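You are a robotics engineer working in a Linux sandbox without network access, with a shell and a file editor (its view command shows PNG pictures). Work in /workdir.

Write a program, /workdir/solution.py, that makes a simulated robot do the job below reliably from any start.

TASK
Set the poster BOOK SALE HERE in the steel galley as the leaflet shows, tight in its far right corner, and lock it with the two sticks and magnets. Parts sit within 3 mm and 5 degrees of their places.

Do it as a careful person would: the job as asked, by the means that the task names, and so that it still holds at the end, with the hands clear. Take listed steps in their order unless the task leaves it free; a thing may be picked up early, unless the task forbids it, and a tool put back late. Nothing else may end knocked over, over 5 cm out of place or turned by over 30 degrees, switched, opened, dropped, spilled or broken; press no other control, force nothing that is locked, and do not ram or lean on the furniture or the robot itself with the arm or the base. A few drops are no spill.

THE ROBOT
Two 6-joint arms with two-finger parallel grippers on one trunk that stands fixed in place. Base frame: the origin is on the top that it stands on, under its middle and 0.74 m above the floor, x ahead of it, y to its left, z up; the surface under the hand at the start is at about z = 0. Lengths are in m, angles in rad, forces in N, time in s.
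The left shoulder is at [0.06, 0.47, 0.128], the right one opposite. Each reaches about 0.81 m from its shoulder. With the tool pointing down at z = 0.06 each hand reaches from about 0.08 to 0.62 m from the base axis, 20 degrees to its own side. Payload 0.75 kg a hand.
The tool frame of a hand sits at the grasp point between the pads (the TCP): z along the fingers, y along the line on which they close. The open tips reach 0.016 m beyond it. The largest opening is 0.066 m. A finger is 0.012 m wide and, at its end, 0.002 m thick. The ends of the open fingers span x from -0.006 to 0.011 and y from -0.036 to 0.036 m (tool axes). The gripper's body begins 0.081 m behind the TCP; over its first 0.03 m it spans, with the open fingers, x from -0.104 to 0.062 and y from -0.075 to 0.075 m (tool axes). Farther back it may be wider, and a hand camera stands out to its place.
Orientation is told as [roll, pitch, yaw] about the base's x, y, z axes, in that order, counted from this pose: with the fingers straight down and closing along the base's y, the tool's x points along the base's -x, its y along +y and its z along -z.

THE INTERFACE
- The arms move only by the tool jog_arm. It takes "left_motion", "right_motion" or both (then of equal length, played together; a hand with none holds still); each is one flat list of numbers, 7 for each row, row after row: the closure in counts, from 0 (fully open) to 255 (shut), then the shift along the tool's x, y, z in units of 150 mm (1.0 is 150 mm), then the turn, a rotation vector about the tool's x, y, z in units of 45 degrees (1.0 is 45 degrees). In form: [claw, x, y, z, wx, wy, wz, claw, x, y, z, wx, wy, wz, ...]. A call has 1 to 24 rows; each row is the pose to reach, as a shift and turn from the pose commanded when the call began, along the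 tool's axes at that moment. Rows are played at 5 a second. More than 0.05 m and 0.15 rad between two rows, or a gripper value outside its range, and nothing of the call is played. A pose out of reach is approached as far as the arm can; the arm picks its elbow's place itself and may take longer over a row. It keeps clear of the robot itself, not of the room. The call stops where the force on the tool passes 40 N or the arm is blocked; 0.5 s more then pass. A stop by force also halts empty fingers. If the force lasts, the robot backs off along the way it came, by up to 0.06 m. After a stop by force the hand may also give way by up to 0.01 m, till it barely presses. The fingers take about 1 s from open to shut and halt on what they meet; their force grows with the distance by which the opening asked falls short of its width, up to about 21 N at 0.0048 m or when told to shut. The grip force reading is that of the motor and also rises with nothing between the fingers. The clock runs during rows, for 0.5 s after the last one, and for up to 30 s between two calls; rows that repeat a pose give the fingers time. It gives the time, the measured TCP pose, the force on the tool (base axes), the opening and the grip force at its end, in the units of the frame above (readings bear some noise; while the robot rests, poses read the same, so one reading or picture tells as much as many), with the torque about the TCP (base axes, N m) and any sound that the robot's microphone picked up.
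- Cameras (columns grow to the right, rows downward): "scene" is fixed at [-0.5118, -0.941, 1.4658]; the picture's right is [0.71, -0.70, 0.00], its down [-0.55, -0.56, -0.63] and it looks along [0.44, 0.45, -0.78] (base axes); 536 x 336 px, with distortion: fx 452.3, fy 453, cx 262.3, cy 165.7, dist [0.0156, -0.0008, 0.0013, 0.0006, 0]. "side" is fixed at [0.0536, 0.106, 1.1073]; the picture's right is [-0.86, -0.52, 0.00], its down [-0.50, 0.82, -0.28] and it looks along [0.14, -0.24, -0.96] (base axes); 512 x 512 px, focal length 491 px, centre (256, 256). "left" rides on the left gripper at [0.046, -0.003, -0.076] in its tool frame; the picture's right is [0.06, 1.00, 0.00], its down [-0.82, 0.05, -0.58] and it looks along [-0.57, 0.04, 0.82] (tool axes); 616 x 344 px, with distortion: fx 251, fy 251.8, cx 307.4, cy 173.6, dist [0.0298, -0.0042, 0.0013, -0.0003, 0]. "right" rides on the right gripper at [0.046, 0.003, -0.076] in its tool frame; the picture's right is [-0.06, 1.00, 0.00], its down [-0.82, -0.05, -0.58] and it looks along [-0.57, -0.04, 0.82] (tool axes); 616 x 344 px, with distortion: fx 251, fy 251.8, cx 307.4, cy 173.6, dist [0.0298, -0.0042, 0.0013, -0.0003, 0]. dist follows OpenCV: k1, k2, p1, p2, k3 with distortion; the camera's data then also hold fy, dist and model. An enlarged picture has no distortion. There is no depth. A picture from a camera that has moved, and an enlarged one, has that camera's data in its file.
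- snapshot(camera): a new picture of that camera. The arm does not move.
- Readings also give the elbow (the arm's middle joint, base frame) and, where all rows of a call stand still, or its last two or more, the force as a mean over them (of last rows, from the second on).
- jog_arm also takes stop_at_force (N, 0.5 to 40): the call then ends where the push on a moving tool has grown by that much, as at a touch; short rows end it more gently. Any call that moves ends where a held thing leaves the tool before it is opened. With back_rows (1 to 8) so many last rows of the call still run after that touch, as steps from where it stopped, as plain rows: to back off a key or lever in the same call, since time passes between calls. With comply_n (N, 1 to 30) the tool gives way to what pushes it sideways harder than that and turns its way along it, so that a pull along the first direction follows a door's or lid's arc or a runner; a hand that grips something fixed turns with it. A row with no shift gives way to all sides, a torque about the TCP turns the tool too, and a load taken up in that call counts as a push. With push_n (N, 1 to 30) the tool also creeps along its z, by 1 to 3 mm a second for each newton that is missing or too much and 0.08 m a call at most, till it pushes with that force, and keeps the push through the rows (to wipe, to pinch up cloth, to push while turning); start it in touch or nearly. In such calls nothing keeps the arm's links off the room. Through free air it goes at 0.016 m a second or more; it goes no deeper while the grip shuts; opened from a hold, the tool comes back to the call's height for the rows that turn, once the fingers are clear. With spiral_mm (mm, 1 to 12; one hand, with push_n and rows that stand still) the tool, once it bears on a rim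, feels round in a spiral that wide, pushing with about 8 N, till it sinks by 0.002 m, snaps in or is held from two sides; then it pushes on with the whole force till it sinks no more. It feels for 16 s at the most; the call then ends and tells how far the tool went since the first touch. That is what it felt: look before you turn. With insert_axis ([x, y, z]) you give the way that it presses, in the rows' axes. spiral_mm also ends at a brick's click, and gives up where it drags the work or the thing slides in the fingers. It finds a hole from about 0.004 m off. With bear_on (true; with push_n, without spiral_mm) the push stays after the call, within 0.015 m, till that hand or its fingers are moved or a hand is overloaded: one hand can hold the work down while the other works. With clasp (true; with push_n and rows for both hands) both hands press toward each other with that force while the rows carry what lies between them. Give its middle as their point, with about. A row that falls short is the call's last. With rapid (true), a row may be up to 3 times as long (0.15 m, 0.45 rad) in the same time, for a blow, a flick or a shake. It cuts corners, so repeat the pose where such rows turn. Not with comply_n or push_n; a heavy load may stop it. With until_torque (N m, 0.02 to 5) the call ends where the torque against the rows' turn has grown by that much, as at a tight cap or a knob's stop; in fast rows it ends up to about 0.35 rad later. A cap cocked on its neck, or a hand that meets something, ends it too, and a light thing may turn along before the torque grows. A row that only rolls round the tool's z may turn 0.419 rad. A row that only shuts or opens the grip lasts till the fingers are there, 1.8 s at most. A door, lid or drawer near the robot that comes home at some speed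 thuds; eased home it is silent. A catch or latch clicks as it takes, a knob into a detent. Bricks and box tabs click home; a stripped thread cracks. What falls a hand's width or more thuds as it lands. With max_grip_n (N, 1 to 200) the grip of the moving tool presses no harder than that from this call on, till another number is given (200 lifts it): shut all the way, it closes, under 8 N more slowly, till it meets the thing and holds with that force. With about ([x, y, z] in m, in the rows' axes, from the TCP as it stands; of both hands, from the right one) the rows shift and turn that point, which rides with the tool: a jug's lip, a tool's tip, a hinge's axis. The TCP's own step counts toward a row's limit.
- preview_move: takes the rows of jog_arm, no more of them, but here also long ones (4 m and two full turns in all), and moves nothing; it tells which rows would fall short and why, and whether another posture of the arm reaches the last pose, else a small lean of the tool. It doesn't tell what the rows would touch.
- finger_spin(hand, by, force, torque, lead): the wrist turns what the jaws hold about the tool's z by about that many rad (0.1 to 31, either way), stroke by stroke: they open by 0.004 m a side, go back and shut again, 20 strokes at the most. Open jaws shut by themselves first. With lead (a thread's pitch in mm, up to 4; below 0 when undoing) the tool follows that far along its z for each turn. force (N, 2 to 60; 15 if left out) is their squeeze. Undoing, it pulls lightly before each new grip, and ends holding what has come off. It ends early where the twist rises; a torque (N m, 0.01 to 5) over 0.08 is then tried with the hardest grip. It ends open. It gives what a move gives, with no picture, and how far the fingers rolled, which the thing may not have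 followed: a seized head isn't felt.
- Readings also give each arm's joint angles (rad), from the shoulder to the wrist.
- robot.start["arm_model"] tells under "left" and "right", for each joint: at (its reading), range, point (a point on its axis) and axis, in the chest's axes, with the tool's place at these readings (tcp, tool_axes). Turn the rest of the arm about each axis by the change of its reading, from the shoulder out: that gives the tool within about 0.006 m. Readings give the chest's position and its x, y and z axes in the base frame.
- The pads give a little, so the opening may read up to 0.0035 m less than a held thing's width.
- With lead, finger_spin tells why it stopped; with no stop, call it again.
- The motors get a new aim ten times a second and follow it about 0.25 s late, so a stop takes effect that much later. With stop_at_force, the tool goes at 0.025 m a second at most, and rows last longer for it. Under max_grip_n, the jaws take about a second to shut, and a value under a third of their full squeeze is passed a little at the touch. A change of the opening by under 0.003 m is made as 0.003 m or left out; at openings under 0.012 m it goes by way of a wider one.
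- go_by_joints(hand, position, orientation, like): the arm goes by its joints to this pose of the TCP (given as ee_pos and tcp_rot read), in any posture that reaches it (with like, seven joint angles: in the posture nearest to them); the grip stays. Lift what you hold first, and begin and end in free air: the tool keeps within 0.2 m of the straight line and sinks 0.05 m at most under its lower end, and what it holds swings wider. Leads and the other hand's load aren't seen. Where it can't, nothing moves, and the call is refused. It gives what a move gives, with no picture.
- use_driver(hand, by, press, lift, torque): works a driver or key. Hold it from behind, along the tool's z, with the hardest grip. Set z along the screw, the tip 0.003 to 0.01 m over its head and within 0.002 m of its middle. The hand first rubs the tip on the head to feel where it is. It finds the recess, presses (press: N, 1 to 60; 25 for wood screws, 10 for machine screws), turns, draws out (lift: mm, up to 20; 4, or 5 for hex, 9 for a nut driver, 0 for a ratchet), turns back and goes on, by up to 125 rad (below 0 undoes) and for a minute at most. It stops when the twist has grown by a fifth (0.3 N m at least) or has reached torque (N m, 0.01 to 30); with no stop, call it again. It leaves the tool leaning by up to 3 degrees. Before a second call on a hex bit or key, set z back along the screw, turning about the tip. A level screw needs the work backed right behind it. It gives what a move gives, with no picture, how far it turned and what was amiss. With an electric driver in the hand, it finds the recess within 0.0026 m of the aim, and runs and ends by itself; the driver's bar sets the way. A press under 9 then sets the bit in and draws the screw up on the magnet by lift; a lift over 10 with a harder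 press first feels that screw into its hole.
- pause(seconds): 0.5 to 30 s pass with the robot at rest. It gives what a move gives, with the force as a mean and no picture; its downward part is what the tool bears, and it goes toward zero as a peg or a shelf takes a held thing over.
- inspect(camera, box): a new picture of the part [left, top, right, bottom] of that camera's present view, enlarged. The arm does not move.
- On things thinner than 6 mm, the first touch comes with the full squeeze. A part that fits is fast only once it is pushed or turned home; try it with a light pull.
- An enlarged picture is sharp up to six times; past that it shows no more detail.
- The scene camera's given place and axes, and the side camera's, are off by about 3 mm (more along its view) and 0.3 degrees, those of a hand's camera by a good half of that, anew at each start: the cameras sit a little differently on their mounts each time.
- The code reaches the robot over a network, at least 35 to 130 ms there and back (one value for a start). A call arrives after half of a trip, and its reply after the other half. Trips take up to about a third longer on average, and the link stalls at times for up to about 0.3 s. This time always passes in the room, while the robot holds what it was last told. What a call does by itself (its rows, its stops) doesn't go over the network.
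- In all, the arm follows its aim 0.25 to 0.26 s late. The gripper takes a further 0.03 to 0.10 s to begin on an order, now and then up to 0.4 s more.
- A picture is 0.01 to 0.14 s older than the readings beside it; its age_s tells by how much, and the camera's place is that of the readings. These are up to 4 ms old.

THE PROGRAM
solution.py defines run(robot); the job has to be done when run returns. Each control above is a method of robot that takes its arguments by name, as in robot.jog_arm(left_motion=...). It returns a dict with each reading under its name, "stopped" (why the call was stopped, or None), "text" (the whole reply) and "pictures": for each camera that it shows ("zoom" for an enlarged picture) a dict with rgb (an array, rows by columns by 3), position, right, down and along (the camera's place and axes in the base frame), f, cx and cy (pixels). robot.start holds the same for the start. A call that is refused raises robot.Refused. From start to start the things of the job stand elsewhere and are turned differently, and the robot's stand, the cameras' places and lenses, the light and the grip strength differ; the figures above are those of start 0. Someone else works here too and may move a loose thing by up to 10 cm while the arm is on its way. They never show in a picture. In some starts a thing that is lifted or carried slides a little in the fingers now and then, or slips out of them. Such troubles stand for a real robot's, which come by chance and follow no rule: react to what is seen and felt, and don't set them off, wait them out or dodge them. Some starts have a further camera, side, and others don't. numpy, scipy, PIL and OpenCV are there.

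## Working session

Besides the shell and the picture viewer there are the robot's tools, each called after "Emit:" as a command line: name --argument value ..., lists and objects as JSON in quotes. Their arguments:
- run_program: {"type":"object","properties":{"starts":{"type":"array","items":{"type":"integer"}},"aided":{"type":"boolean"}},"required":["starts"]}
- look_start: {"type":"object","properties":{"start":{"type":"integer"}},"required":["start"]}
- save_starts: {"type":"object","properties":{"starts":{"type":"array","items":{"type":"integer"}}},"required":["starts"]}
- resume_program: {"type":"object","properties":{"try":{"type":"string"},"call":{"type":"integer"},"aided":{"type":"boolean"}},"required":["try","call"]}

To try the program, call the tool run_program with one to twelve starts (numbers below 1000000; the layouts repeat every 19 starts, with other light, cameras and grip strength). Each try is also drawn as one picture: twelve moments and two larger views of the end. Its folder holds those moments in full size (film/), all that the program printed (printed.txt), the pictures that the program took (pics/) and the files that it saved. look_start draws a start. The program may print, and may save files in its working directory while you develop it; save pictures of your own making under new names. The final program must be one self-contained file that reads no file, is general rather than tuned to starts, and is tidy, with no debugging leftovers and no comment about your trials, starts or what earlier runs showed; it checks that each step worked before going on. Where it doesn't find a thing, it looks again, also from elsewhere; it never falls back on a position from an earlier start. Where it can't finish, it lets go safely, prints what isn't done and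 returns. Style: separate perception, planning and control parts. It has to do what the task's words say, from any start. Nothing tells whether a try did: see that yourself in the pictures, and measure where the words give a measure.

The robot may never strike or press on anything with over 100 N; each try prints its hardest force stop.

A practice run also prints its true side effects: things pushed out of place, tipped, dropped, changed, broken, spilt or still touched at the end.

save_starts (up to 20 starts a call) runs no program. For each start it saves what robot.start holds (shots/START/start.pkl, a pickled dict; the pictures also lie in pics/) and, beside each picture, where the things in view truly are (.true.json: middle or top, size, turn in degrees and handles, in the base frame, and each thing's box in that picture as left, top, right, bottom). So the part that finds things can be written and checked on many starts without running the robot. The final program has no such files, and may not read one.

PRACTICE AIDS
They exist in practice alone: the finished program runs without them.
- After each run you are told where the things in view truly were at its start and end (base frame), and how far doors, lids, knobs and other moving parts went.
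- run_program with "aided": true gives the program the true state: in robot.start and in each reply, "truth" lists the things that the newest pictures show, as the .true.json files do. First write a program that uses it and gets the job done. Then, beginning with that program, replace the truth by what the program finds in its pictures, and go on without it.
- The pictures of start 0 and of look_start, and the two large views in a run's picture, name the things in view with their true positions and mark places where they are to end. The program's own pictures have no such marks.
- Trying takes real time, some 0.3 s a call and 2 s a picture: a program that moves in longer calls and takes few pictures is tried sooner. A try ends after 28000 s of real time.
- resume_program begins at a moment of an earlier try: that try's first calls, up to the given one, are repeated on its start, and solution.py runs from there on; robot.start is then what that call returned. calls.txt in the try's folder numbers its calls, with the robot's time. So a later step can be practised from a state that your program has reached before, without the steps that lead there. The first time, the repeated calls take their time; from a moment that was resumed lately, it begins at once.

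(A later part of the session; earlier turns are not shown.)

View /workdir/tmp/a.png

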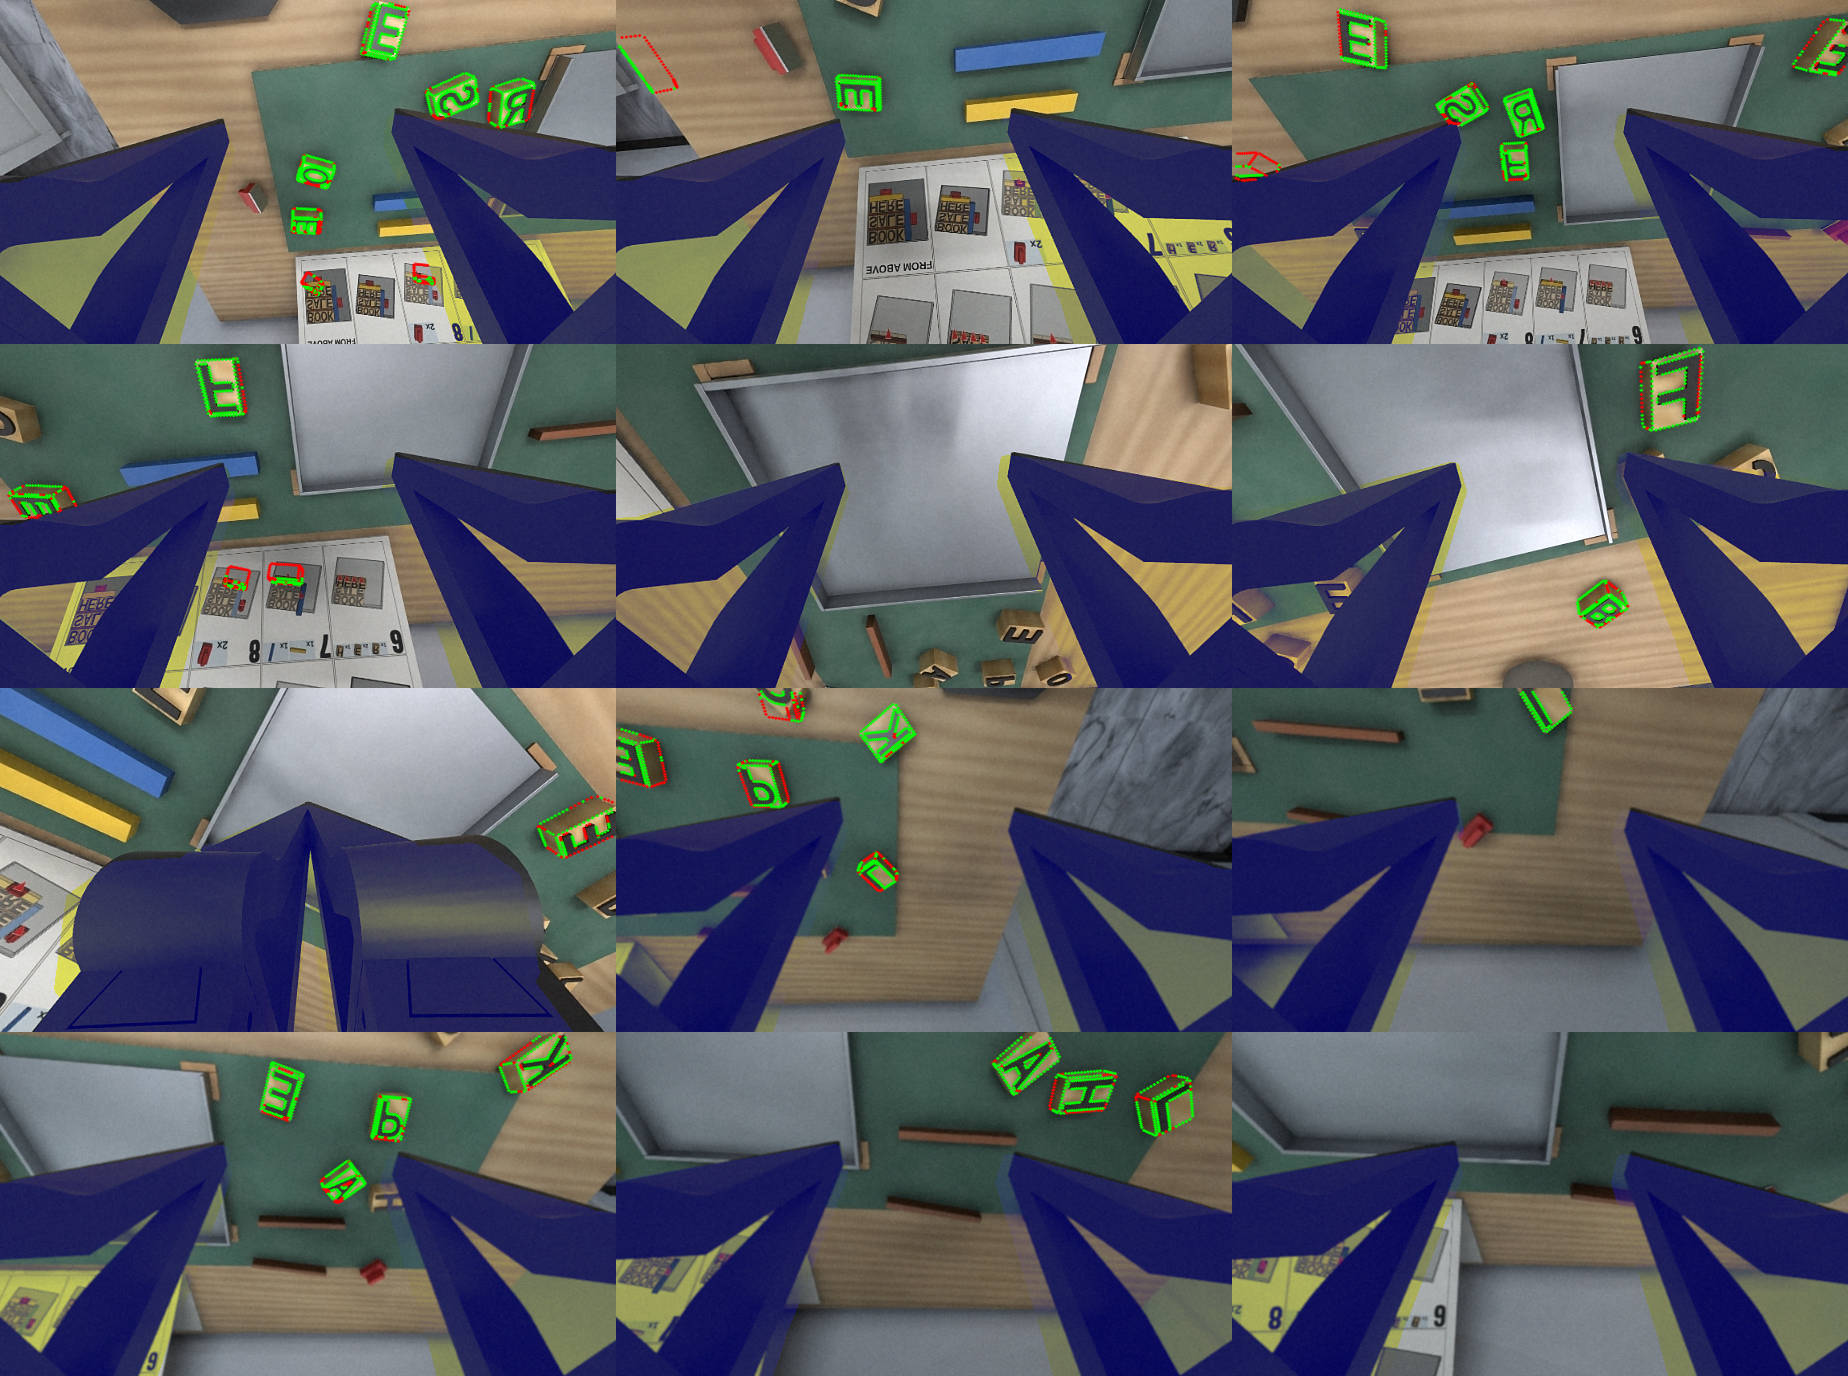

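```bash
cd /workdir && ls && wc -l *.py
```

```text
base.py
collect.py
dev1.py
dev2.py
dev3.py
dev4.py
dev5.py
dev6.py
glyphs.py
kin.py
pics
runs
shapes.py
shots
solution.py
start0
tmp
tools.py
vis.py
   48 base.py
   69 collect.py
   28 dev1.py
   24 dev2.py
   13 dev3.py
   38 dev4.py
   52 dev5.py
   16 dev6.py
   13 glyphs.py
   28 kin.py
   92 shapes.py
   80 solution.py
   11 tools.py
  167 vis.py
  679 total
```

```bash
cd /workdir && cat kin.py base.py vis.py
```

```text
import numpy as np
from scipy.spatial.transform import Rotation as Rot
R0=np.diag([-1.,1,-1])
def rotm(rpy): return Rot.from_euler('xyz',rpy).as_matrix()@R0
def rpy(R): return Rot.from_matrix(R@R0).as_euler('xyz')
def expm(w): return Rot.from_rotvec(w).as_matrix()
def logm(R): return Rot.from_matrix(R).as_rotvec()
J=[0,1,3,4,5,6]
class Kin:
    def __init__(s,m,chest=(0,0,0.128)):
        s.at=np.array(m['at'])[J]; s.pt=np.array(m['point'])[J]+chest; s.ax=np.array(m['axis'])[J]; s.ax/=np.linalg.norm(s.ax,axis=1)[:,None]
        s.tcp=np.array(m['tcp'])+chest; u,_,v=np.linalg.svd(np.array(m['tool_axes']).T); s.R=u@v; s.range=np.array(m['range'])[J]
    def fk(s,q,jac=False):
        R=np.eye(3);t=np.zeros(3);A=[];P=[]
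        for i in range(6):
            A.append(R@s.ax[i]);P.append(R@s.pt[i]+t)
            r=expm(s.ax[i]*(q[i]-s.at[i])); t=t+R@(s.pt[i]-r@s.pt[i]); R=R@r
        p=R@s.tcp+t; Rt=R@s.R
        if not jac: return p,Rt
        A=np.array(A);P=np.array(P)
        return p,Rt,np.vstack([np.cross(A,p-P).T,A.T])
    def ik(s,p,R,q):
        q=np.array(q,float)
        for _ in range(50):
            a,b,Jm=s.fk(q,True); e=np.r_[p-a,logm(R@b.T)]
            if np.abs(e).max()<1e-7: break
            d=np.linalg.solve(Jm.T@Jm+1e-6*np.eye(6),Jm.T@e); q+=d*min(1,0.3/np.abs(d).max())
        return q
import numpy as np
from scipy.spatial.transform import Rotation as Rot
R0=np.diag([-1.,1,-1])
def rotm(rpy): return Rot.from_euler('xyz',rpy).as_matrix()@R0
def rpy(R): return Rot.from_matrix(R@R0).as_euler('xyz')
def expm(w): return Rot.from_rotvec(w).as_matrix()
def logm(R): return Rot.from_matrix(R).as_rotvec()
J=[0,1,3,4,5,6]
class Kin:
    def __init__(s,m,chest=(0,0,0.128)):
        s.at=np.array(m['at'])[J]; s.pt=np.array(m['point'])[J]+chest; s.ax=np.array(m['axis'])[J]; s.ax/=np.linalg.norm(s.ax,axis=1)[:,None]
        s.tcp=np.array(m['tcp'])+chest; u,_,v=np.linalg.svd(np.array(m['tool_axes']).T); s.R=u@v; s.range=np.array(m['range'])[J]
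    def fk(s,q,jac=False):
        R=np.eye(3);t=np.zeros(3);A=[];P=[]
        for i in range(6):
            A.append(R@s.ax[i]);P.append(R@s.pt[i]+t)
            r=expm(s.ax[i]*(q[i]-s.at[i])); t=t+R@(s.pt[i]-r@s.pt[i]); R=R@r
        p=R@s.tcp+t; Rt=R@s.R
        if not jac: return p,Rt
        A=np.array(A);P=np.array(P)
        return p,Rt,np.vstack([np.cross(A,p-P).T,A.T])
    def ik(s,p,R,q):
        q=np.array(q,float)
        for _ in range(50):
            a,b,Jm=s.fk(q,True); e=np.r_[p-a,logm(R@b.T)]
            if np.abs(e).max()<1e-7: break
            d=np.linalg.solve(Jm.T@Jm+1e-6*np.eye(6),Jm.T@e); q+=d*min(1,0.3/np.abs(d).max())
        return q
import pickle,time
class A:
    def __init__(s,robot,hand,log): s.r=robot;s.h=hand;s.log=log;s.claw=0;s.k=Kin(robot.start['arm_model'][hand])
    def rec(s,r,kind):
        s.log.append(dict(hand=s.h,kind=kind,p=s.p.copy(),R=s.R.copy(),r={k:v for k,v in r.items() if k not in('truth','text')},wall=time.time()))
    def go(s,p,o):
        r=s.r.go_by_joints(hand=s.h,position=list(p),orientation=list(o)); s.p=np.array(p,float); s.R=rotm(o); s.rec(r,'go'); return r
    def jog(s,p,R=None,step=0.04,hold=0,**kw):
        p=np.array(p,float); R=s.R if R is None else R
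        d=s.R.T@(p-s.p); w=Rot.from_matrix(s.R.T@R).as_rotvec()
        n=int(max(1,np.ceil(np.linalg.norm(d)/step),np.ceil(np.linalg.norm(w)/0.14)))
        rows=[]
        for i in list(range(1,n+1))+[n]*hold: rows+=[s.claw,*(d*i/n/0.15),*(w*i/n/(np.pi/4))]
        r=s.r.jog_arm(**{s.h+'_motion':[float(x) for x in rows]},**kw); s.p=p; s.R=R; s.rec(r,'jog'); return r
    def snap(s):
        r=s.r.snapshot(camera=s.h); s.rec(r,'snap')
def proj(p,X):
    d=np.array(X)-p['position']
    return p['cx']+p['f']*(d@p['right'])/(d@p['along']), p['cy']+p['f']*(d@p['down'])/(d@p['along'])
def ori(yaw,lean): return expm([0,0,np.radians(yaw)])@expm([0,-np.radians(lean),0])@R0
import cv2, numpy as np
from scipy.spatial.transform import Rotation
MM=1e-3
def expm(w): return cv2.Rodrigues(np.asarray(w,float))[0]
def logm(R): return Rotation.from_matrix(R).as_rotvec()
def rz(a): return expm([0,0,a])
def unit(v): return v/np.maximum(np.linalg.norm(v,axis=-1,keepdims=True),1e-12)
def frame(R=np.eye(3),p=(0,0,0)):
    T=np.eye(4);T[:3,:3]=R;T[:3,3]=p;return T
def inv(T): return frame(T[:3,:3].T,-T[:3,:3].T@T[:3,3])
def apply(T,X): return np.asarray(X)@T[:3,:3].T+T[:3,3]
def moved(T,d): return frame(expm(d[3:])@T[:3,:3],T[:3,3]+d[:3])
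def offset(A,B): return np.r_[A[:3,3]-B[:3,3],logm(A[:3,:3]@B[:3,:3].T)]
def ortho(R):
    u,_,v=np.linalg.svd(R);return u@v
TABLE,MAT,WOOD,INK,STEEL,BLUE,YELLOW,RED,BROWN=range(9)
CHROMA=np.array([[.394,.342,.264],[.28,.383,.337],[.435,.35,.215],[.333,.333,.334],[.318,.331,.351],[.2,.311,.489],[.468,.396,.136],[.66,.17,.17],[.51,.29,.2]])
class Shape:
    def __init__(s,boxes,material,outline=(),relief=None,step=3*MM,skip=None):
        s.boxes=np.array(boxes,float)*MM; s.material=material
        rows=[]
        for lo,hi in s.boxes:
            for a in range(3):
                b,c=(a+1)%3,(a+2)%3
                n=max(2,int((hi[a]-lo[a])/step)); n=min(n,12+n//3)
                for sb in(-1,1):
                    for sc in(-1,1):
                        for t in (np.arange(n)+.8)/(n+.6):
                            p=np.zeros(3);p[a]=lo[a]+t*(hi[a]-lo[a]);p[b]=hi[b] if sb>0 else lo[b];p[c]=hi[c] if sc>0 else lo[c]
                            e=np.eye(3)
                            if skip is None or not skip(p/MM,a): rows.append([p,e[a],sb*e[b],sc*e[c]])
        s.n_box=len(rows)
        for ring in outline:
            P=np.array(ring,float).reshape(-1,2)*MM; P=np.vstack([P,P[:1]]); L=np.r_[0,np.cumsum(np.linalg.norm(np.diff(P,axis=0),axis=1))]
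            for t in np.arange(1*MM,L[-1],2*MM):
                at=lambda t:np.array([np.interp(t%L[-1],L,P[:,0]),np.interp(t%L[-1],L,P[:,1]),0])
                d=at(t+MM)-at(t-MM)
                if np.linalg.norm(d)<1.93*MM: continue
                d=unit(d); out=np.array([d[1],-d[0],0])
                for z,up in zip(relief,(-1,1)): rows.append([at(t)+[0,0,z*MM],d,np.array([0,0,up]),out])
        s.edges=np.array(rows); s.ink=np.arange(len(rows))>=s.n_box
class Body:
    def __init__(s,name,shape,T,cov=None): s.name=name;s.shape=shape;s.T=T;s.cov=cov
class View:
    def __init__(s,pic,T=None):
        s.raw=pic['rgb']; s.rgb=cv2.GaussianBlur(pic['rgb'].astype(np.float32),(0,0),0.7)
        s.T=frame(ortho(np.array([pic['right'],pic['down'],pic['along']]).T),pic['position']) if T is None else T
        s.f=np.array([pic['f'],pic.get('fy',pic['f'])]); s.c=np.array([pic['cx'],pic['cy']])-0.5
        s.dist=np.array(pic.get('dist',np.zeros(5)),float); s.h,s.w=s.rgb.shape[:2]
        s.free=np.ones((s.h,s.w),np.uint8)
    def project(s,X):
        C=(np.asarray(X)-s.T[:3,3])@s.T[:3,:3]; z=np.maximum(C[...,2],1e-3)
        x,y=np.clip(C[...,0]/z,-2,2),np.clip(C[...,1]/z,-2,2)
        k1,k2,p1,p2,_=s.dist;r2=x*x+y*y;k=1+r2*(k1+r2*k2)
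        return np.stack([x*k+2*p1*x*y+p2*(r2+2*x*x),y*k+p1*(r2+2*y*y)+2*p2*x*y],-1)*s.f+s.c
    def rays(s,uv):
        K=np.array([[s.f[0],0,s.c[0]],[0,s.f[1],s.c[1]],[0,0,1]])
        xy=cv2.undistortPoints(np.asarray(uv,float).reshape(-1,1,2),K,s.dist).reshape(-1,2)
        return np.c_[xy,np.ones(len(xy))]@s.T[:3,:3].T
    def ground(s,uv,z):
        d=s.rays(uv); return s.T[:3,3]+d*((z-s.T[2,3])/np.minimum(d[:,2:],-1e-3))
    def sample(s,uv,im=None):
        uv=uv.astype(np.float32); return cv2.remap(s.rgb if im is None else im,uv[...,0],uv[...,1],cv2.INTER_LINEAR)
    def sees(s,uv,margin=3):
        ok=(uv>=margin).all(-1)&(uv<[s.w-1-margin,s.h-1-margin]).all(-1)
        ij=np.where(ok[...,None],uv+.5,0).astype(int)
        return ok&(s.free[ij[...,1],ij[...,0]]>0)
def cast(eye,X,bodies):
    """first box on the rays eye->X: ray parameter (1 at X), material, z of the face's normal"""
    D=(X-eye).astype(np.float32); t=np.full(len(X),9.,np.float32); mat=np.full(len(X),TABLE); up=np.ones(len(X))
    for b in bodies:
        R=b.T[:3,:3]; o=(eye-b.T[:3,3])@R; d=(D@R.astype(np.float32)).T; d=1/np.where(np.abs(d)<1e-9,1e-9,d)
        for lo,hi in b.shape.boxes:
            t0,t1=(lo-o)[:,None]*d,(hi-o)[:,None]*d
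            near=np.minimum(t0,t1); tn=near.max(0); hit=np.flatnonzero((tn<np.maximum(t0,t1).min(0))&(tn<t)&(tn>0))
            if len(hit):
                a=near[:,hit].argmax(0); t[hit]=tn[hit]; mat[hit]=b.shape.material; up[hit]=-np.sign(d[a,hit])*R[2,a]
    return t,mat,up
class Edges: pass
def find_edges(view,bodies,others,reach):
    eye=view.T[:3,3]; parts=[]
    for i,b in enumerate(bodies):
        E=b.shape.edges@b.T[:3,:3].T; E[:,0]+=b.T[:3,3]; look=unit(eye-E[:,0])
        f1,f2=(E[:,2]*look).sum(1),(E[:,3]*look).sum(1)
        ok=np.where(b.shape.ink,(f1>0)!=(f2>0),np.maximum(f1,f2)>0.03)&view.sees(view.project(E[:,0]))
        k=np.flatnonzero(ok); parts.append((np.full(len(k),i),b.shape.edges[k,0],E[k],b.shape.ink[k],np.full(len(k),b.shape.material)))
    who,local,E,ink,own=[np.concatenate(a) for a in zip(*parts)]
    e=Edges(); e.who=np.zeros(0,int)
    if len(who)==0: return e
    X=E[:,0]; side=unit(np.cross(X-eye,E[:,1]))
    look=unit(eye-X); f1,f2=(E[:,2]*look).sum(1),(E[:,3]*look).sum(1); rim=(f1>0)!=(f2>0)
    side*=np.where((side*(E[:,2]+E[:,3])).sum(1)<0,-1,1)[:,None]
    px=np.linalg.norm(X-eye,axis=1)/view.f[0]; eps=np.clip(px,0.3*MM,1.0*MM)[:,None]
    n=len(X); t,mat,up=cast(eye,np.vstack([X-eps*side,X+eps*side]),list(bodies)+list(others))
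    depth=(t.reshape(2,n)-1)*np.linalg.norm(X-eye,axis=1); mat=mat.reshape(2,n); up=up.reshape(2,n)
    ok=(depth.max(0)>-2*eps[:,0]-MM)
    mat[0,ink]=INK; mat[1,ink&(mat[1]==WOOD)]=WOOD
    ok&=(mat[0]==own)|ink
    same=mat[0]==mat[1]
    ok&=~(same&(np.abs(up[0]-up[1])<0.5)&(np.abs(depth[0]-depth[1])<5*MM)&(rim|(up[0]>0.5)))
    ok&=~(ink&(mat[1]!=WOOD))
    uv=view.project(X); tang=unit(view.project(X+1e-4*E[:,1])-uv); nrm=np.c_[-tang[:,1],tang[:,0]]
    nrm*=np.sign((nrm*(view.project(X+1e-4*side)-uv)).sum(1))[:,None]
    k=np.flatnonzero(ok)
    if len(k)==0: return e
    uv,tang,nrm,mat,up,same=uv[k],tang[k],nrm[k],mat[:,k],up[:,k],same[k]
    L=int(reach)+3; ts=np.arange(-L,L+1)
    line=uv[:,None]+ts[None,:,None]*nrm[:,None]
    P=(view.sample(line)+view.sample(line+1.3*tang[:,None])+view.sample(line-1.3*tang[:,None]))/3+4
    good=view.sees(line,1); good=good[:,:-4]&good[:,4:]
    lum=P.sum(2); C=P/lum[...,None]
    G=(P[:,3:-1]-P[:,1:-3]); S=np.linalg.norm(G,axis=2)
    want=CHROMA[mat[1]]-CHROMA[mat[0]]; size=np.linalg.norm(want,axis=1)
    dC=C[:,4:]-C[:,:-4]; dL=(lum[:,4:]-lum[:,:-4])/(lum[:,4:]+lum[:,:-4])
    along=(dC*unit(want)[:,None]).sum(2)
    gate_c=np.clip(along/(0.35*size[:,None]+0.004),0,1)*(along>0.6*np.linalg.norm(dC,axis=2))
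    pol=np.where(np.abs(up[0]-up[1])>0.5,np.sign(up[1]-up[0]),np.where(up[0]>0.5,-1,0))[:,None]
    alike=(np.isin(mat[0],(WOOD,TABLE))&np.isin(mat[1],(WOOD,TABLE))); plain=same|alike
    pol=np.where((alike&~same)[:,None],0,pol)
    off=np.maximum(np.linalg.norm(C[:,4:]-CHROMA[mat[1]][:,None],axis=2),np.linalg.norm(C[:,:-4]-CHROMA[mat[0]][:,None],axis=2))
    tol=0.05+0.35*np.linalg.norm(CHROMA[mat[0]]-1/3,axis=1)[:,None]
    gate_l=np.clip(np.where(pol==0,np.abs(dL),pol*dL)/0.06,0,1)*np.clip(2-1.3*off/tol,0,1)
    gate=np.where(plain[:,None],gate_l,gate_c)*good
    mid=S[:,1:-1]; peak=(mid>=S[:,:-2])&(mid>S[:,2:])
    W=np.where(peak,gate[:,1:-1]*mid/(mid+10),0)
    sub=0.5*(S[:,:-2]-S[:,2:])/np.minimum(S[:,:-2]-2*mid+S[:,2:],-1e-6)
    top=np.argsort(-W,axis=1)[:,:4]
    e.w=np.take_along_axis(W,top,1); e.d=np.take_along_axis(ts[3:-3]+np.clip(sub,-1,1),top,1)
    e.who,e.local,e.uv,e.nrm,e.ink,e.plain=who[k],local[k],uv,nrm,ink[k],plain
    return e
def fit(view,bodies,others=(),cam_cov=None,reaches=(6,3),noise=1.0):
    """Moves the bodies with a covariance, and the camera if it has one, onto the picture's edges."""
    free=[i for i,b in enumerate(bodies) if b.cov is not None]
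    start=[view.T]+[bodies[i].T for i in free]
    covs=[np.eye(6)*1e-14 if cam_cov is None else cam_cov]+[bodies[i].cov for i in free]
    m=6*len(covs); prior=np.zeros((m,m))
    for j,c in enumerate(covs): prior[6*j:6*j+6,6*j:6*j+6]=np.linalg.inv(c)
    H=prior; res=Edges(); res.score=np.zeros(len(bodies)); res.count=np.zeros(len(bodies)); res.edges=None
    for reach in reaches:
        e=find_edges(view,bodies,others,reach)
        if len(e.who)==0: break
        Ts=np.array([b.T for b in bodies])[e.who]; X=np.einsum('nij,nj->ni',Ts[:,:3,:3],e.local)+Ts[:,:3,3]
        g=np.stack([((view.project(X+1e-5*a)-e.uv)*e.nrm).sum(1)/1e-5 for a in np.eye(3)],1)
        J=np.zeros((len(X),m)); J[:,:6]=-np.c_[g,np.cross(X-view.T[:3,3],g)]
        for j,i in enumerate(free,1):
            k=e.who==i; J[k,6*j:6*j+6]=np.c_[g[k],np.cross(X[k]-bodies[i].T[:3,3],g[k])]
        now=np.concatenate([offset(a,b) for a,b in zip([view.T]+[bodies[i].T for i in free],start)])
        x=np.zeros(m); trust=np.where(e.plain,0.5,1.0)
        for sg in np.geomspace(max(reach/2,0.8),max(reach/8,0.6),6):
            r=e.d-(J@x)[:,None]; p=e.w*np.exp(-0.5*(r/sg)**2); tot=p.sum(1)
            w=trust*tot/(tot+0.1)/(noise**2+0.25*sg**2); d=(p*e.d).sum(1)/np.maximum(tot,1e-9)
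            H=prior+(J.T*w)@J; x=np.linalg.solve(H,J.T@(w*d)-prior@now)
        view.T=moved(view.T,x[:6])
        for j,i in enumerate(free,1): bodies[i].T=moved(bodies[i].T,x[6*j:6*j+6])
        r=e.d-(J@x)[:,None]; p=np.minimum(e.w*2,1)*np.exp(-0.5*(r/1.0)**2); e.hit=p.max(1); e.res=r[np.arange(len(r)),p.argmax(1)]
        res.count=np.bincount(e.who,trust,len(bodies)); res.score=np.bincount(e.who,trust*e.hit,len(bodies))/np.maximum(res.count,1e-9); res.edges=e
    C=np.linalg.inv(H); res.cam_cov=C[:6,:6]; res.cov={i:C[6*j:6*j+6,6*j:6*j+6] for j,i in enumerate(free,1)}
    return res
def sig(xy,z,tilt,yaw): return np.diag(np.r_[np.array([xy,xy,z])*MM,np.radians([tilt,tilt,yaw])]**2)
def draw(view,bodies,others=(),scale=2):
    im=cv2.resize(np.ascontiguousarray(view.raw[:,:,::-1]),None,fx=scale,fy=scale,interpolation=cv2.INTER_CUBIC)
    im[cv2.resize(view.free,None,fx=scale,fy=scale,interpolation=cv2.INTER_NEAREST)==0,0]=90
    e=find_edges(view,bodies,others,2)
    if len(e.who):
        hit=(np.minimum(e.w*2,1)*np.exp(-0.5*e.d**2)).max(1)
        for u,h in zip(e.uv,hit): cv2.circle(im,tuple(((u+.5)*scale*8-4).astype(int)),7,(0,255,0) if h>.5 else (0,0,255),-1,cv2.LINE_AA,3)
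    return im
```

```bash
cd /workdir && cat shapes.py dev6.py tools.py dev1.py; head -c 1500 glyphs.py
```

```text
from vis import *
from glyphs import GLYPHS
def rings(k): return [np.array([p.split(',') for p in r.split()],float) for r in GLYPHS[k]]
BLOCKS={k:Shape([[(-15,-21,-11.5),(15,21,8.5)]],WOOD,rings(k),(8.5,11.5)) for k in GLYPHS}
def bar(l,w,h,m): return Shape([[(-l/2,-w/2,-h/2),(l/2,w/2,h/2)]],m)
STRIP,SIDE,FOOT=bar(120,8,16,BROWN),bar(140,20,16,BLUE),bar(118,20,16,YELLOW)
def galley(W=190,D=212,t=4,h=16,f=2):
    def skip(p,a):
        if p[2]<-0.1: return True
        if p[2]<0.1: return a!=2 and not(-D-.1<=p[0]<0.1 and -.1<p[1]<W+.1)
        return False
    return Shape([[(0,-t,0),(t,W+t,h)],[(-D,-t,0),(0,0,h)],[(-D,W,0),(0,W+t,h)],[(-D,-t,-f),(t,W+t,0)]],STEEL,skip=skip)
def magnet(L=40,W=20,h=12,l=30,w=8,H=26):
    return Shape([[(-L/2,-W/2,0),(L/2,W/2,h)],[(-l/2,-w/2,h),(l/2,w/2,H)]],RED,step=2*MM)
def mat(L=830,W=300): return Shape([[(-W/2,-L/2,-1),(W/2,L/2,0)]],MAT,skip=lambda p,a:p[2]<-.1)
GALLEY=galley(192,212,3.5,16); MAGNET=Shape([[(-20,-11,-12.5),(20,11,-1.5)],[(-14.7,-3.7,-1.5),(14.7,3.7,14)]],RED,step=2*MM)
# finger hulls: (x, y outward from the pad, z) in mm of the tool frame
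FINGER=[np.array([(x,y,z) for xs,ys,z in part for x in xs for y in ys],float)*MM for part in (
  [((-4,6.5),(0,1.5),16),((-22,19),(4,23),-33),((-25,20),(5,24),-40)],
  [((-25,20),(5,24),-38),((-29,27.5),(5.5,25),-47),((-29,28),(6,25.5),-54),((-24,21),(6,25.5),-61)],
  [((-22,19.5),(6,25.5),-60),((-22,19.5),(6,25.5),-73)])]
def mask_fingers(view,tool,gap,grow=4):
    for part in FINGER:
        for s in (1,-1):
            uv=view.project(apply(tool,(part+[0,gap/2,0])*[1,s,1]))
            hull=cv2.convexHull(uv.round().astype(np.int32)); cv2.fillConvexPoly(view.free,hull,0); cv2.polylines(view.free,[hull],True,0,2*grow+1)
CELL=1.5; HALF=17; TURNS=36
def _templates():
    out=[];masks=[];k=4;n=(2*HALF+1)*k
    def paint(polys,a):
        im=np.zeros((n,n),np.uint8); R=rz(a)[:2,:2]
        cv2.fillPoly(im,[((p@R.T/CELL*k+n/2-.5)*16).round().astype(np.int32) for p in polys],255,shift=4)
        return cv2.resize(im,None,fx=1/k,fy=1/k,interpolation=cv2.INTER_AREA).astype(np.float32)/255
    for j in range(TURNS):
        a=2*np.pi*j/TURNS; m=paint([np.array([(-14.5,-20.5),(14.5,-20.5),(14.5,20.5),(-14.5,20.5)])],a).ravel(); masks.append(m); row=[]
        for L in GLYPHS:
            t=-cv2.GaussianBlur(paint(rings(L),a),(0,0),0.7).ravel(); t-=(t*m).sum()/m.sum(); row.append(t*m/np.sqrt((t*t*m).sum()))
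        out.append(row)
    return np.array(out,np.float32),np.array(masks,np.float32)
TEMPL,TMASK=_templates()
def read_letter(view,plane,slack=5):
    g=np.arange(-HALF-slack,HALF+slack+1)*CELL*MM; u,v=np.meshgrid(g,g)
    uv=view.project(apply(plane,np.stack([u,v,0*u],-1))); P=view.sample(uv); w=P[...,0]-0.6*P[...,2]
    seen=view.sees(uv,1).astype(np.float32)
    win=lambda a:np.lib.stride_tricks.sliding_window_view(a,(2*HALF+1,)*2).reshape(-1,(2*HALF+1)**2)
    if seen.sum()<100: return []
    w=np.where(seen>0,w,w[seen>0].mean()); W=win(w-w.mean()); area=TMASK.sum(1)
    var=(W*W)@TMASK.T-(W@TMASK.T)**2/area
    S=(W@TEMPL.reshape(-1,W.shape[1]).T).reshape(len(W),TURNS,-1)/np.sqrt(var+area*40)[...,None]
    out=[]
    for i,L in enumerate(GLYPHS):
        k,j=np.unravel_index(S[...,i].argmax(),S.shape[:2])
        for j in (j,(j+TURNS//2)%TURNS):
            k=S[:,j,i].argmax(); dv,du=divmod(k,2*slack+1)
            out.append((S[k,j,i],L,plane@frame(rz(2*np.pi*j/TURNS),((du-slack)*CELL*MM,(dv-slack)*CELL*MM,-10*MM))))
    return sorted(out,key=lambda h:-h[0])
def classes(P):
    P=P+3; C=P/P.sum(-1,keepdims=True); r,g,b=C[...,0],C[...,1],C[...,2]
    return dict(ink=(np.abs(g-(r+b)/2)<0.035)&(r-b<0.07)&(b-r<0.08), wood=(r-b>0.085)&(r-g<0.15)&(b>0.16),
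      red=(r-g>0.27)&(g-b<0.05), brown=(r-g>0.115)&(r-g<0.36)&(g-b>0.035), blue=(b-r>0.18), yellow=(b<0.175)&(r-g<0.14)&(g-b>0.18), mat=(g-r>0.05)&(g-b>0.015))
def top_view(view,z,box,cell):
    x,y=np.meshgrid(np.arange(box[0],box[1],cell),np.arange(box[2],box[3],cell),indexing='ij'); X=np.stack([x,y,0*x+z],-1)
    uv=view.project(X); d=X-view.T[:3,3]
    seen=view.sees(uv,1)&(d@view.T[:3,2]>0.02)&(-d[...,2]>0.5*np.linalg.norm(d,axis=-1))
    return X,view.sample(uv),seen
def find_blocks(view,box=(0,0.6,-0.65,0.65),others=()):
    X,P,seen=top_view(view,0.027,box,2*MM); c=classes(P)
    disc=cv2.getStructuringElement(cv2.MORPH_ELLIPSE,(19,19)).astype(np.float32); disc/=disc.sum()
    ink=(c['ink']&seen).astype(np.uint8); wood=(c['wood']&seen).astype(np.uint8)
    ink&=1-cv2.morphologyEx(ink,cv2.MORPH_OPEN,np.ones((9,9),np.uint8))
    a,b=[cv2.filter2D(m.astype(np.float32),-1,disc) for m in (ink,wood)]
    good=cv2.GaussianBlur(np.minimum(a,1.5*b)+0.3*np.minimum(a+b,1)*(a>0.1),(0,0),2)
    peaks=np.argwhere((good==cv2.dilate(good,np.ones((11,11))))&(good>0.33)&seen)
    found=[]
    for i,j in sorted(peaks,key=lambda k:-good[k[0],k[1]]):
        if any(np.linalg.norm(b.T[:2,3]-X[i,j,:2])<0.02 for b in found): continue
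        hyp=read_letter(view,frame(p=X[i,j]),7)
        if not hyp or hyp[0][0]<0.35: continue
        if hyp[0][0]<0.72:
            at=apply(hyp[0][2],[0,0,10*MM])
            for a in np.arange(6)*np.pi/3: hyp+=read_letter(view,frame(expm(0.35*np.array([np.cos(a),np.sin(a),0])),at),3)[:4]
            hyp.sort(key=lambda h:-h[0])
        if hyp[0][0]<0.5: continue
        best=None;tried=[]
        for ncc,L,T in hyp[:4]:
            if ncc<hyp[0][0]-0.12: break
            b=Body(L,BLOCKS[L],T,sig(8,10,12,8)); px=view.f[0]/np.linalg.norm(T[:3,3]-view.T[:3,3])*MM
            r=fit(view,[b],others,reaches=(3+3*px,2+1.5*px,3)); b.score=r.score[0]; b.count=r.count[0]; b.ncc=ncc; b.fitcov=r.cov[0]
            b.final=max([h[0] for h in read_letter(view,b.T@frame(p=(0,0,10*MM)),0) if h[1]==L and h[2][:3,0]@b.T[:3,0]>0.99],default=0)
            if best is None or b.score+b.final>best.score+best.final: best=b
        if best.score>0.45 and not any(np.linalg.norm(b.T[:2,3]-best.T[:2,3])<0.02 for b in found): found.append(best)
    return found
from shapes import *
from dev1 import truth
from kin import rotm
from tools import *
import pickle,time,sys
s=int(sys.argv[1])
log,m,fx=pickle.load(open(f'runs/005_start{s}/log.pkl','rb'))
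ims=[];gap=0.066
for l in log:
    h=l['hand']
    if l['kind']!='snap': r=l['r']; continue
    v=View(l['r']['pictures'][h]); mask_fingers(v,frame(rotm(r[h+'_tcp_rot']),r[h+'_ee_pos']),r[h+'_finger_gap'])
    t=time.time(); B=find_blocks(v); t=time.time()-t
    print(f'{t:.2f}',' | '.join(f'{b.name} {b.T[0,3]*1e3:.0f},{b.T[1,3]*1e3:.0f},{b.T[2,3]*1e3:.0f} {b.ncc:.2f} {b.final:.2f} {b.score:.2f}' for b in B))
    ims.append(draw(v,B or [Body('m',mat(),frame(p=(5,5,0)))],scale=1))
mosaic(ims[:4]+ims[6:9]+ims[12:17],3,'tmp/a.png')
import cv2, numpy as np
def mosaic(ims, cols, out, scale=1.0):
    ims=[cv2.imread(i) if isinstance(i,str) else i for i in ims]
    if scale!=1: ims=[cv2.resize(i,None,fx=scale,fy=scale,interpolation=cv2.INTER_CUBIC if scale>1 else cv2.INTER_AREA) for i in ims]
    H=max(i.shape[0] for i in ims);W=max(i.shape[1] for i in ims)
    rows=(len(ims)+cols-1)//cols
    o=np.zeros((H*rows,W*cols,3),np.uint8)
    for j,i in enumerate(ims):
        if i.ndim==2: i=cv2.cvtColor(i,cv2.COLOR_GRAY2BGR)
        o[(j//cols)*H:(j//cols)*H+i.shape[0],(j%cols)*W:(j%cols)*W+i.shape[1]]=i
    cv2.imwrite(out,o)
import pickle,json,numpy as np,cv2
from tools import *
def proj(p,X):
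    d=np.asarray(X)-p['position']; z=d@p['along']
    x=d@p['right']/z;y=d@p['down']/z
    if 'dist' in p:
        k1,k2,p1,p2,k3=p['dist'];r2=x*x+y*y;k=1+r2*(k1+r2*(k2+r2*k3))
        x,y=x*k+2*p1*x*y+p2*(r2+2*x*x),y*k+p1*(r2+2*y*y)+2*p2*x*y
    return np.stack([p['cx']+p['f']*x,p['cy']+p.get('fy',p['f'])*y],-1)
def truth(s): return json.load(open(f'shots/{s%19}/pics/000_side.true.json'))['things']
def patch(p,c,yaw,z,w=0.05,h=0.06,res=6000):
    u,v=np.meshgrid((np.arange(int(w*res))+.5)/res-w/2,h/2-(np.arange(int(h*res))+.5)/res)
    cs,sn=np.cos(yaw),np.sin(yaw)
    X=np.stack([c[0]+cs*u-sn*v,c[1]+sn*u+cs*v,0*u+z],-1)
    uv=proj(p,X).astype(np.float32)
    return cv2.remap(p['rgb'],uv[...,0],uv[...,1],cv2.INTER_CUBIC)
if __name__=='__main__':
    ims=[]
    for s in (9,10,14):
        Z=pickle.load(open(f'runs/006_start{s}/zoom.pkl','rb'))
        for t in truth(s):
            if 'block' not in t['name']: continue
            c,p=min([(c,p) for c,p in Z[1:] if c=='side'],key=lambda a:np.abs(proj(a[1],t['centre'])-256).max())
            ims.append(patch(p,t['centre'],np.radians(t['yaw']),t['centre'][2]+0.0115,res=3000)[:,:,::-1])
    mosaic(ims,12,'tmp/a.png')
    Z=pickle.load(open(f'runs/006_start9/zoom.pkl','rb'))
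    print([(c,p['f']) for c,p in Z][::8])
    mosaic([p['rgb'][:,:,::-1] for c,p in Z if c=='scene'][8:],4,'tmp/b.png',0.9)
GLYPHS = {
    "A": ("-7.4,-18.4 -5.0,-9.2 4.9,-9.2 7.3,-18.4 12.4,-18.4 2.9,18.4 -3.1,18.4 -12.4,-18.4", "-3.5,-3.0 -0.1,11.0 3.4,-3.0",),
    "B": ("-8.6,-16.4 -6.2,-17.6 -3.2,-18.4 7.0,-18.4 11.4,-18.2 12.2,-18.0 12.4,-3.8 12.2,18.2 9.8,18.4 0.8,18.4 -3.8,18.0 -7.4,16.6 -9.4,14.4 -10.6,10.8 -10.4,6.6 -9.4,4.0 -7.0,1.4 -7.0,0.8 -9.2,-0.6 -10.8,-2.2 -12.2,-5.8 -12.4,-9.0 -12.0,-11.0 -11.0,-13.6", "-4.2,5.0 -5.0,6.8 -5.0,9.2 -4.4,11.0 -3.4,12.0 -0.2,13.0 5.6,12.8 6.2,12.2 6.6,11.0 6.6,4.2 6.0,3.6 -1.0,3.6 -2.6,4.0", "-6.4,-9.6 -6.8,-6.6 -5.8,-4.2 -4.8,-3.0 -2.2,-2.0 5.0,-2.2 6.4,-3.6 6.8,-8.2 6.6,-12.2 6.4,-12.6 3.4,-13.0 -2.6,-12.8 -5.2,-11.6",),
    "E": ("12.4,-18.4 12.4,18.4 -11.4,18.4 -11.4,12.6 6.1,12.6 6.1,3.1 -10.1,3.1 -10.1,-2.6 6.1,-2.6 6.1,-12.6 -12.3,-12.6 -12.3,-18.4",),
    "F": ("12.3,18.4 -12.3,18.4 -12.3,12.6 5.4,12.6 5.4,1.2 -11.7,1.2 -11.7,-4.7 5.4,-4.7 5.4,-18.4 12.3,-18.4",),
    "H": ("12.4,18.4 6.4,18.4 6.4,3.8 -6.4,3.8 -6.4,18.4 -12.4,18.4 -12.4,-18.4 -6.4,-18.4 -6.4,-2.6 6.4,-2.6 6.4,-18.4 12.4,-18.4",),
    "K": ("-5.8,-18.4 3.6,-2.0 7.0,-5.2 7.0,-18.4 12.4,-18.4 12.4,18.4 7.0,18.4 7.0,2.0 -5.1,18.4 -11.4,18.4 -0.4,2.8 -12.2,-18.4",),
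    "L": ("12.4,-18.4 12.4,18.4 5.5,18.4 5.5,-12.5 -12.3,-12.5 -12.3,-18.4",),
    "O": ("1.6,-18.4 4.0,-17.8 6.4,-16.4 8.2,-14.8 10.0,-12.0 11.2,-9.2 12.2,-3.2 12.4,2.2 11.0,9.4 9.8,12.2 8.2,14.8 6.4,16.4 4.0,17.8 1.2,18.4 -1.6,18.4 -4.0,17.8 -6.4,16.4 -8.2,14.8 -10.0,12.0 -11.2,9.2 -12.2,3.2 -12.4,-2.2 -11.0,-9.4 -9.8
```

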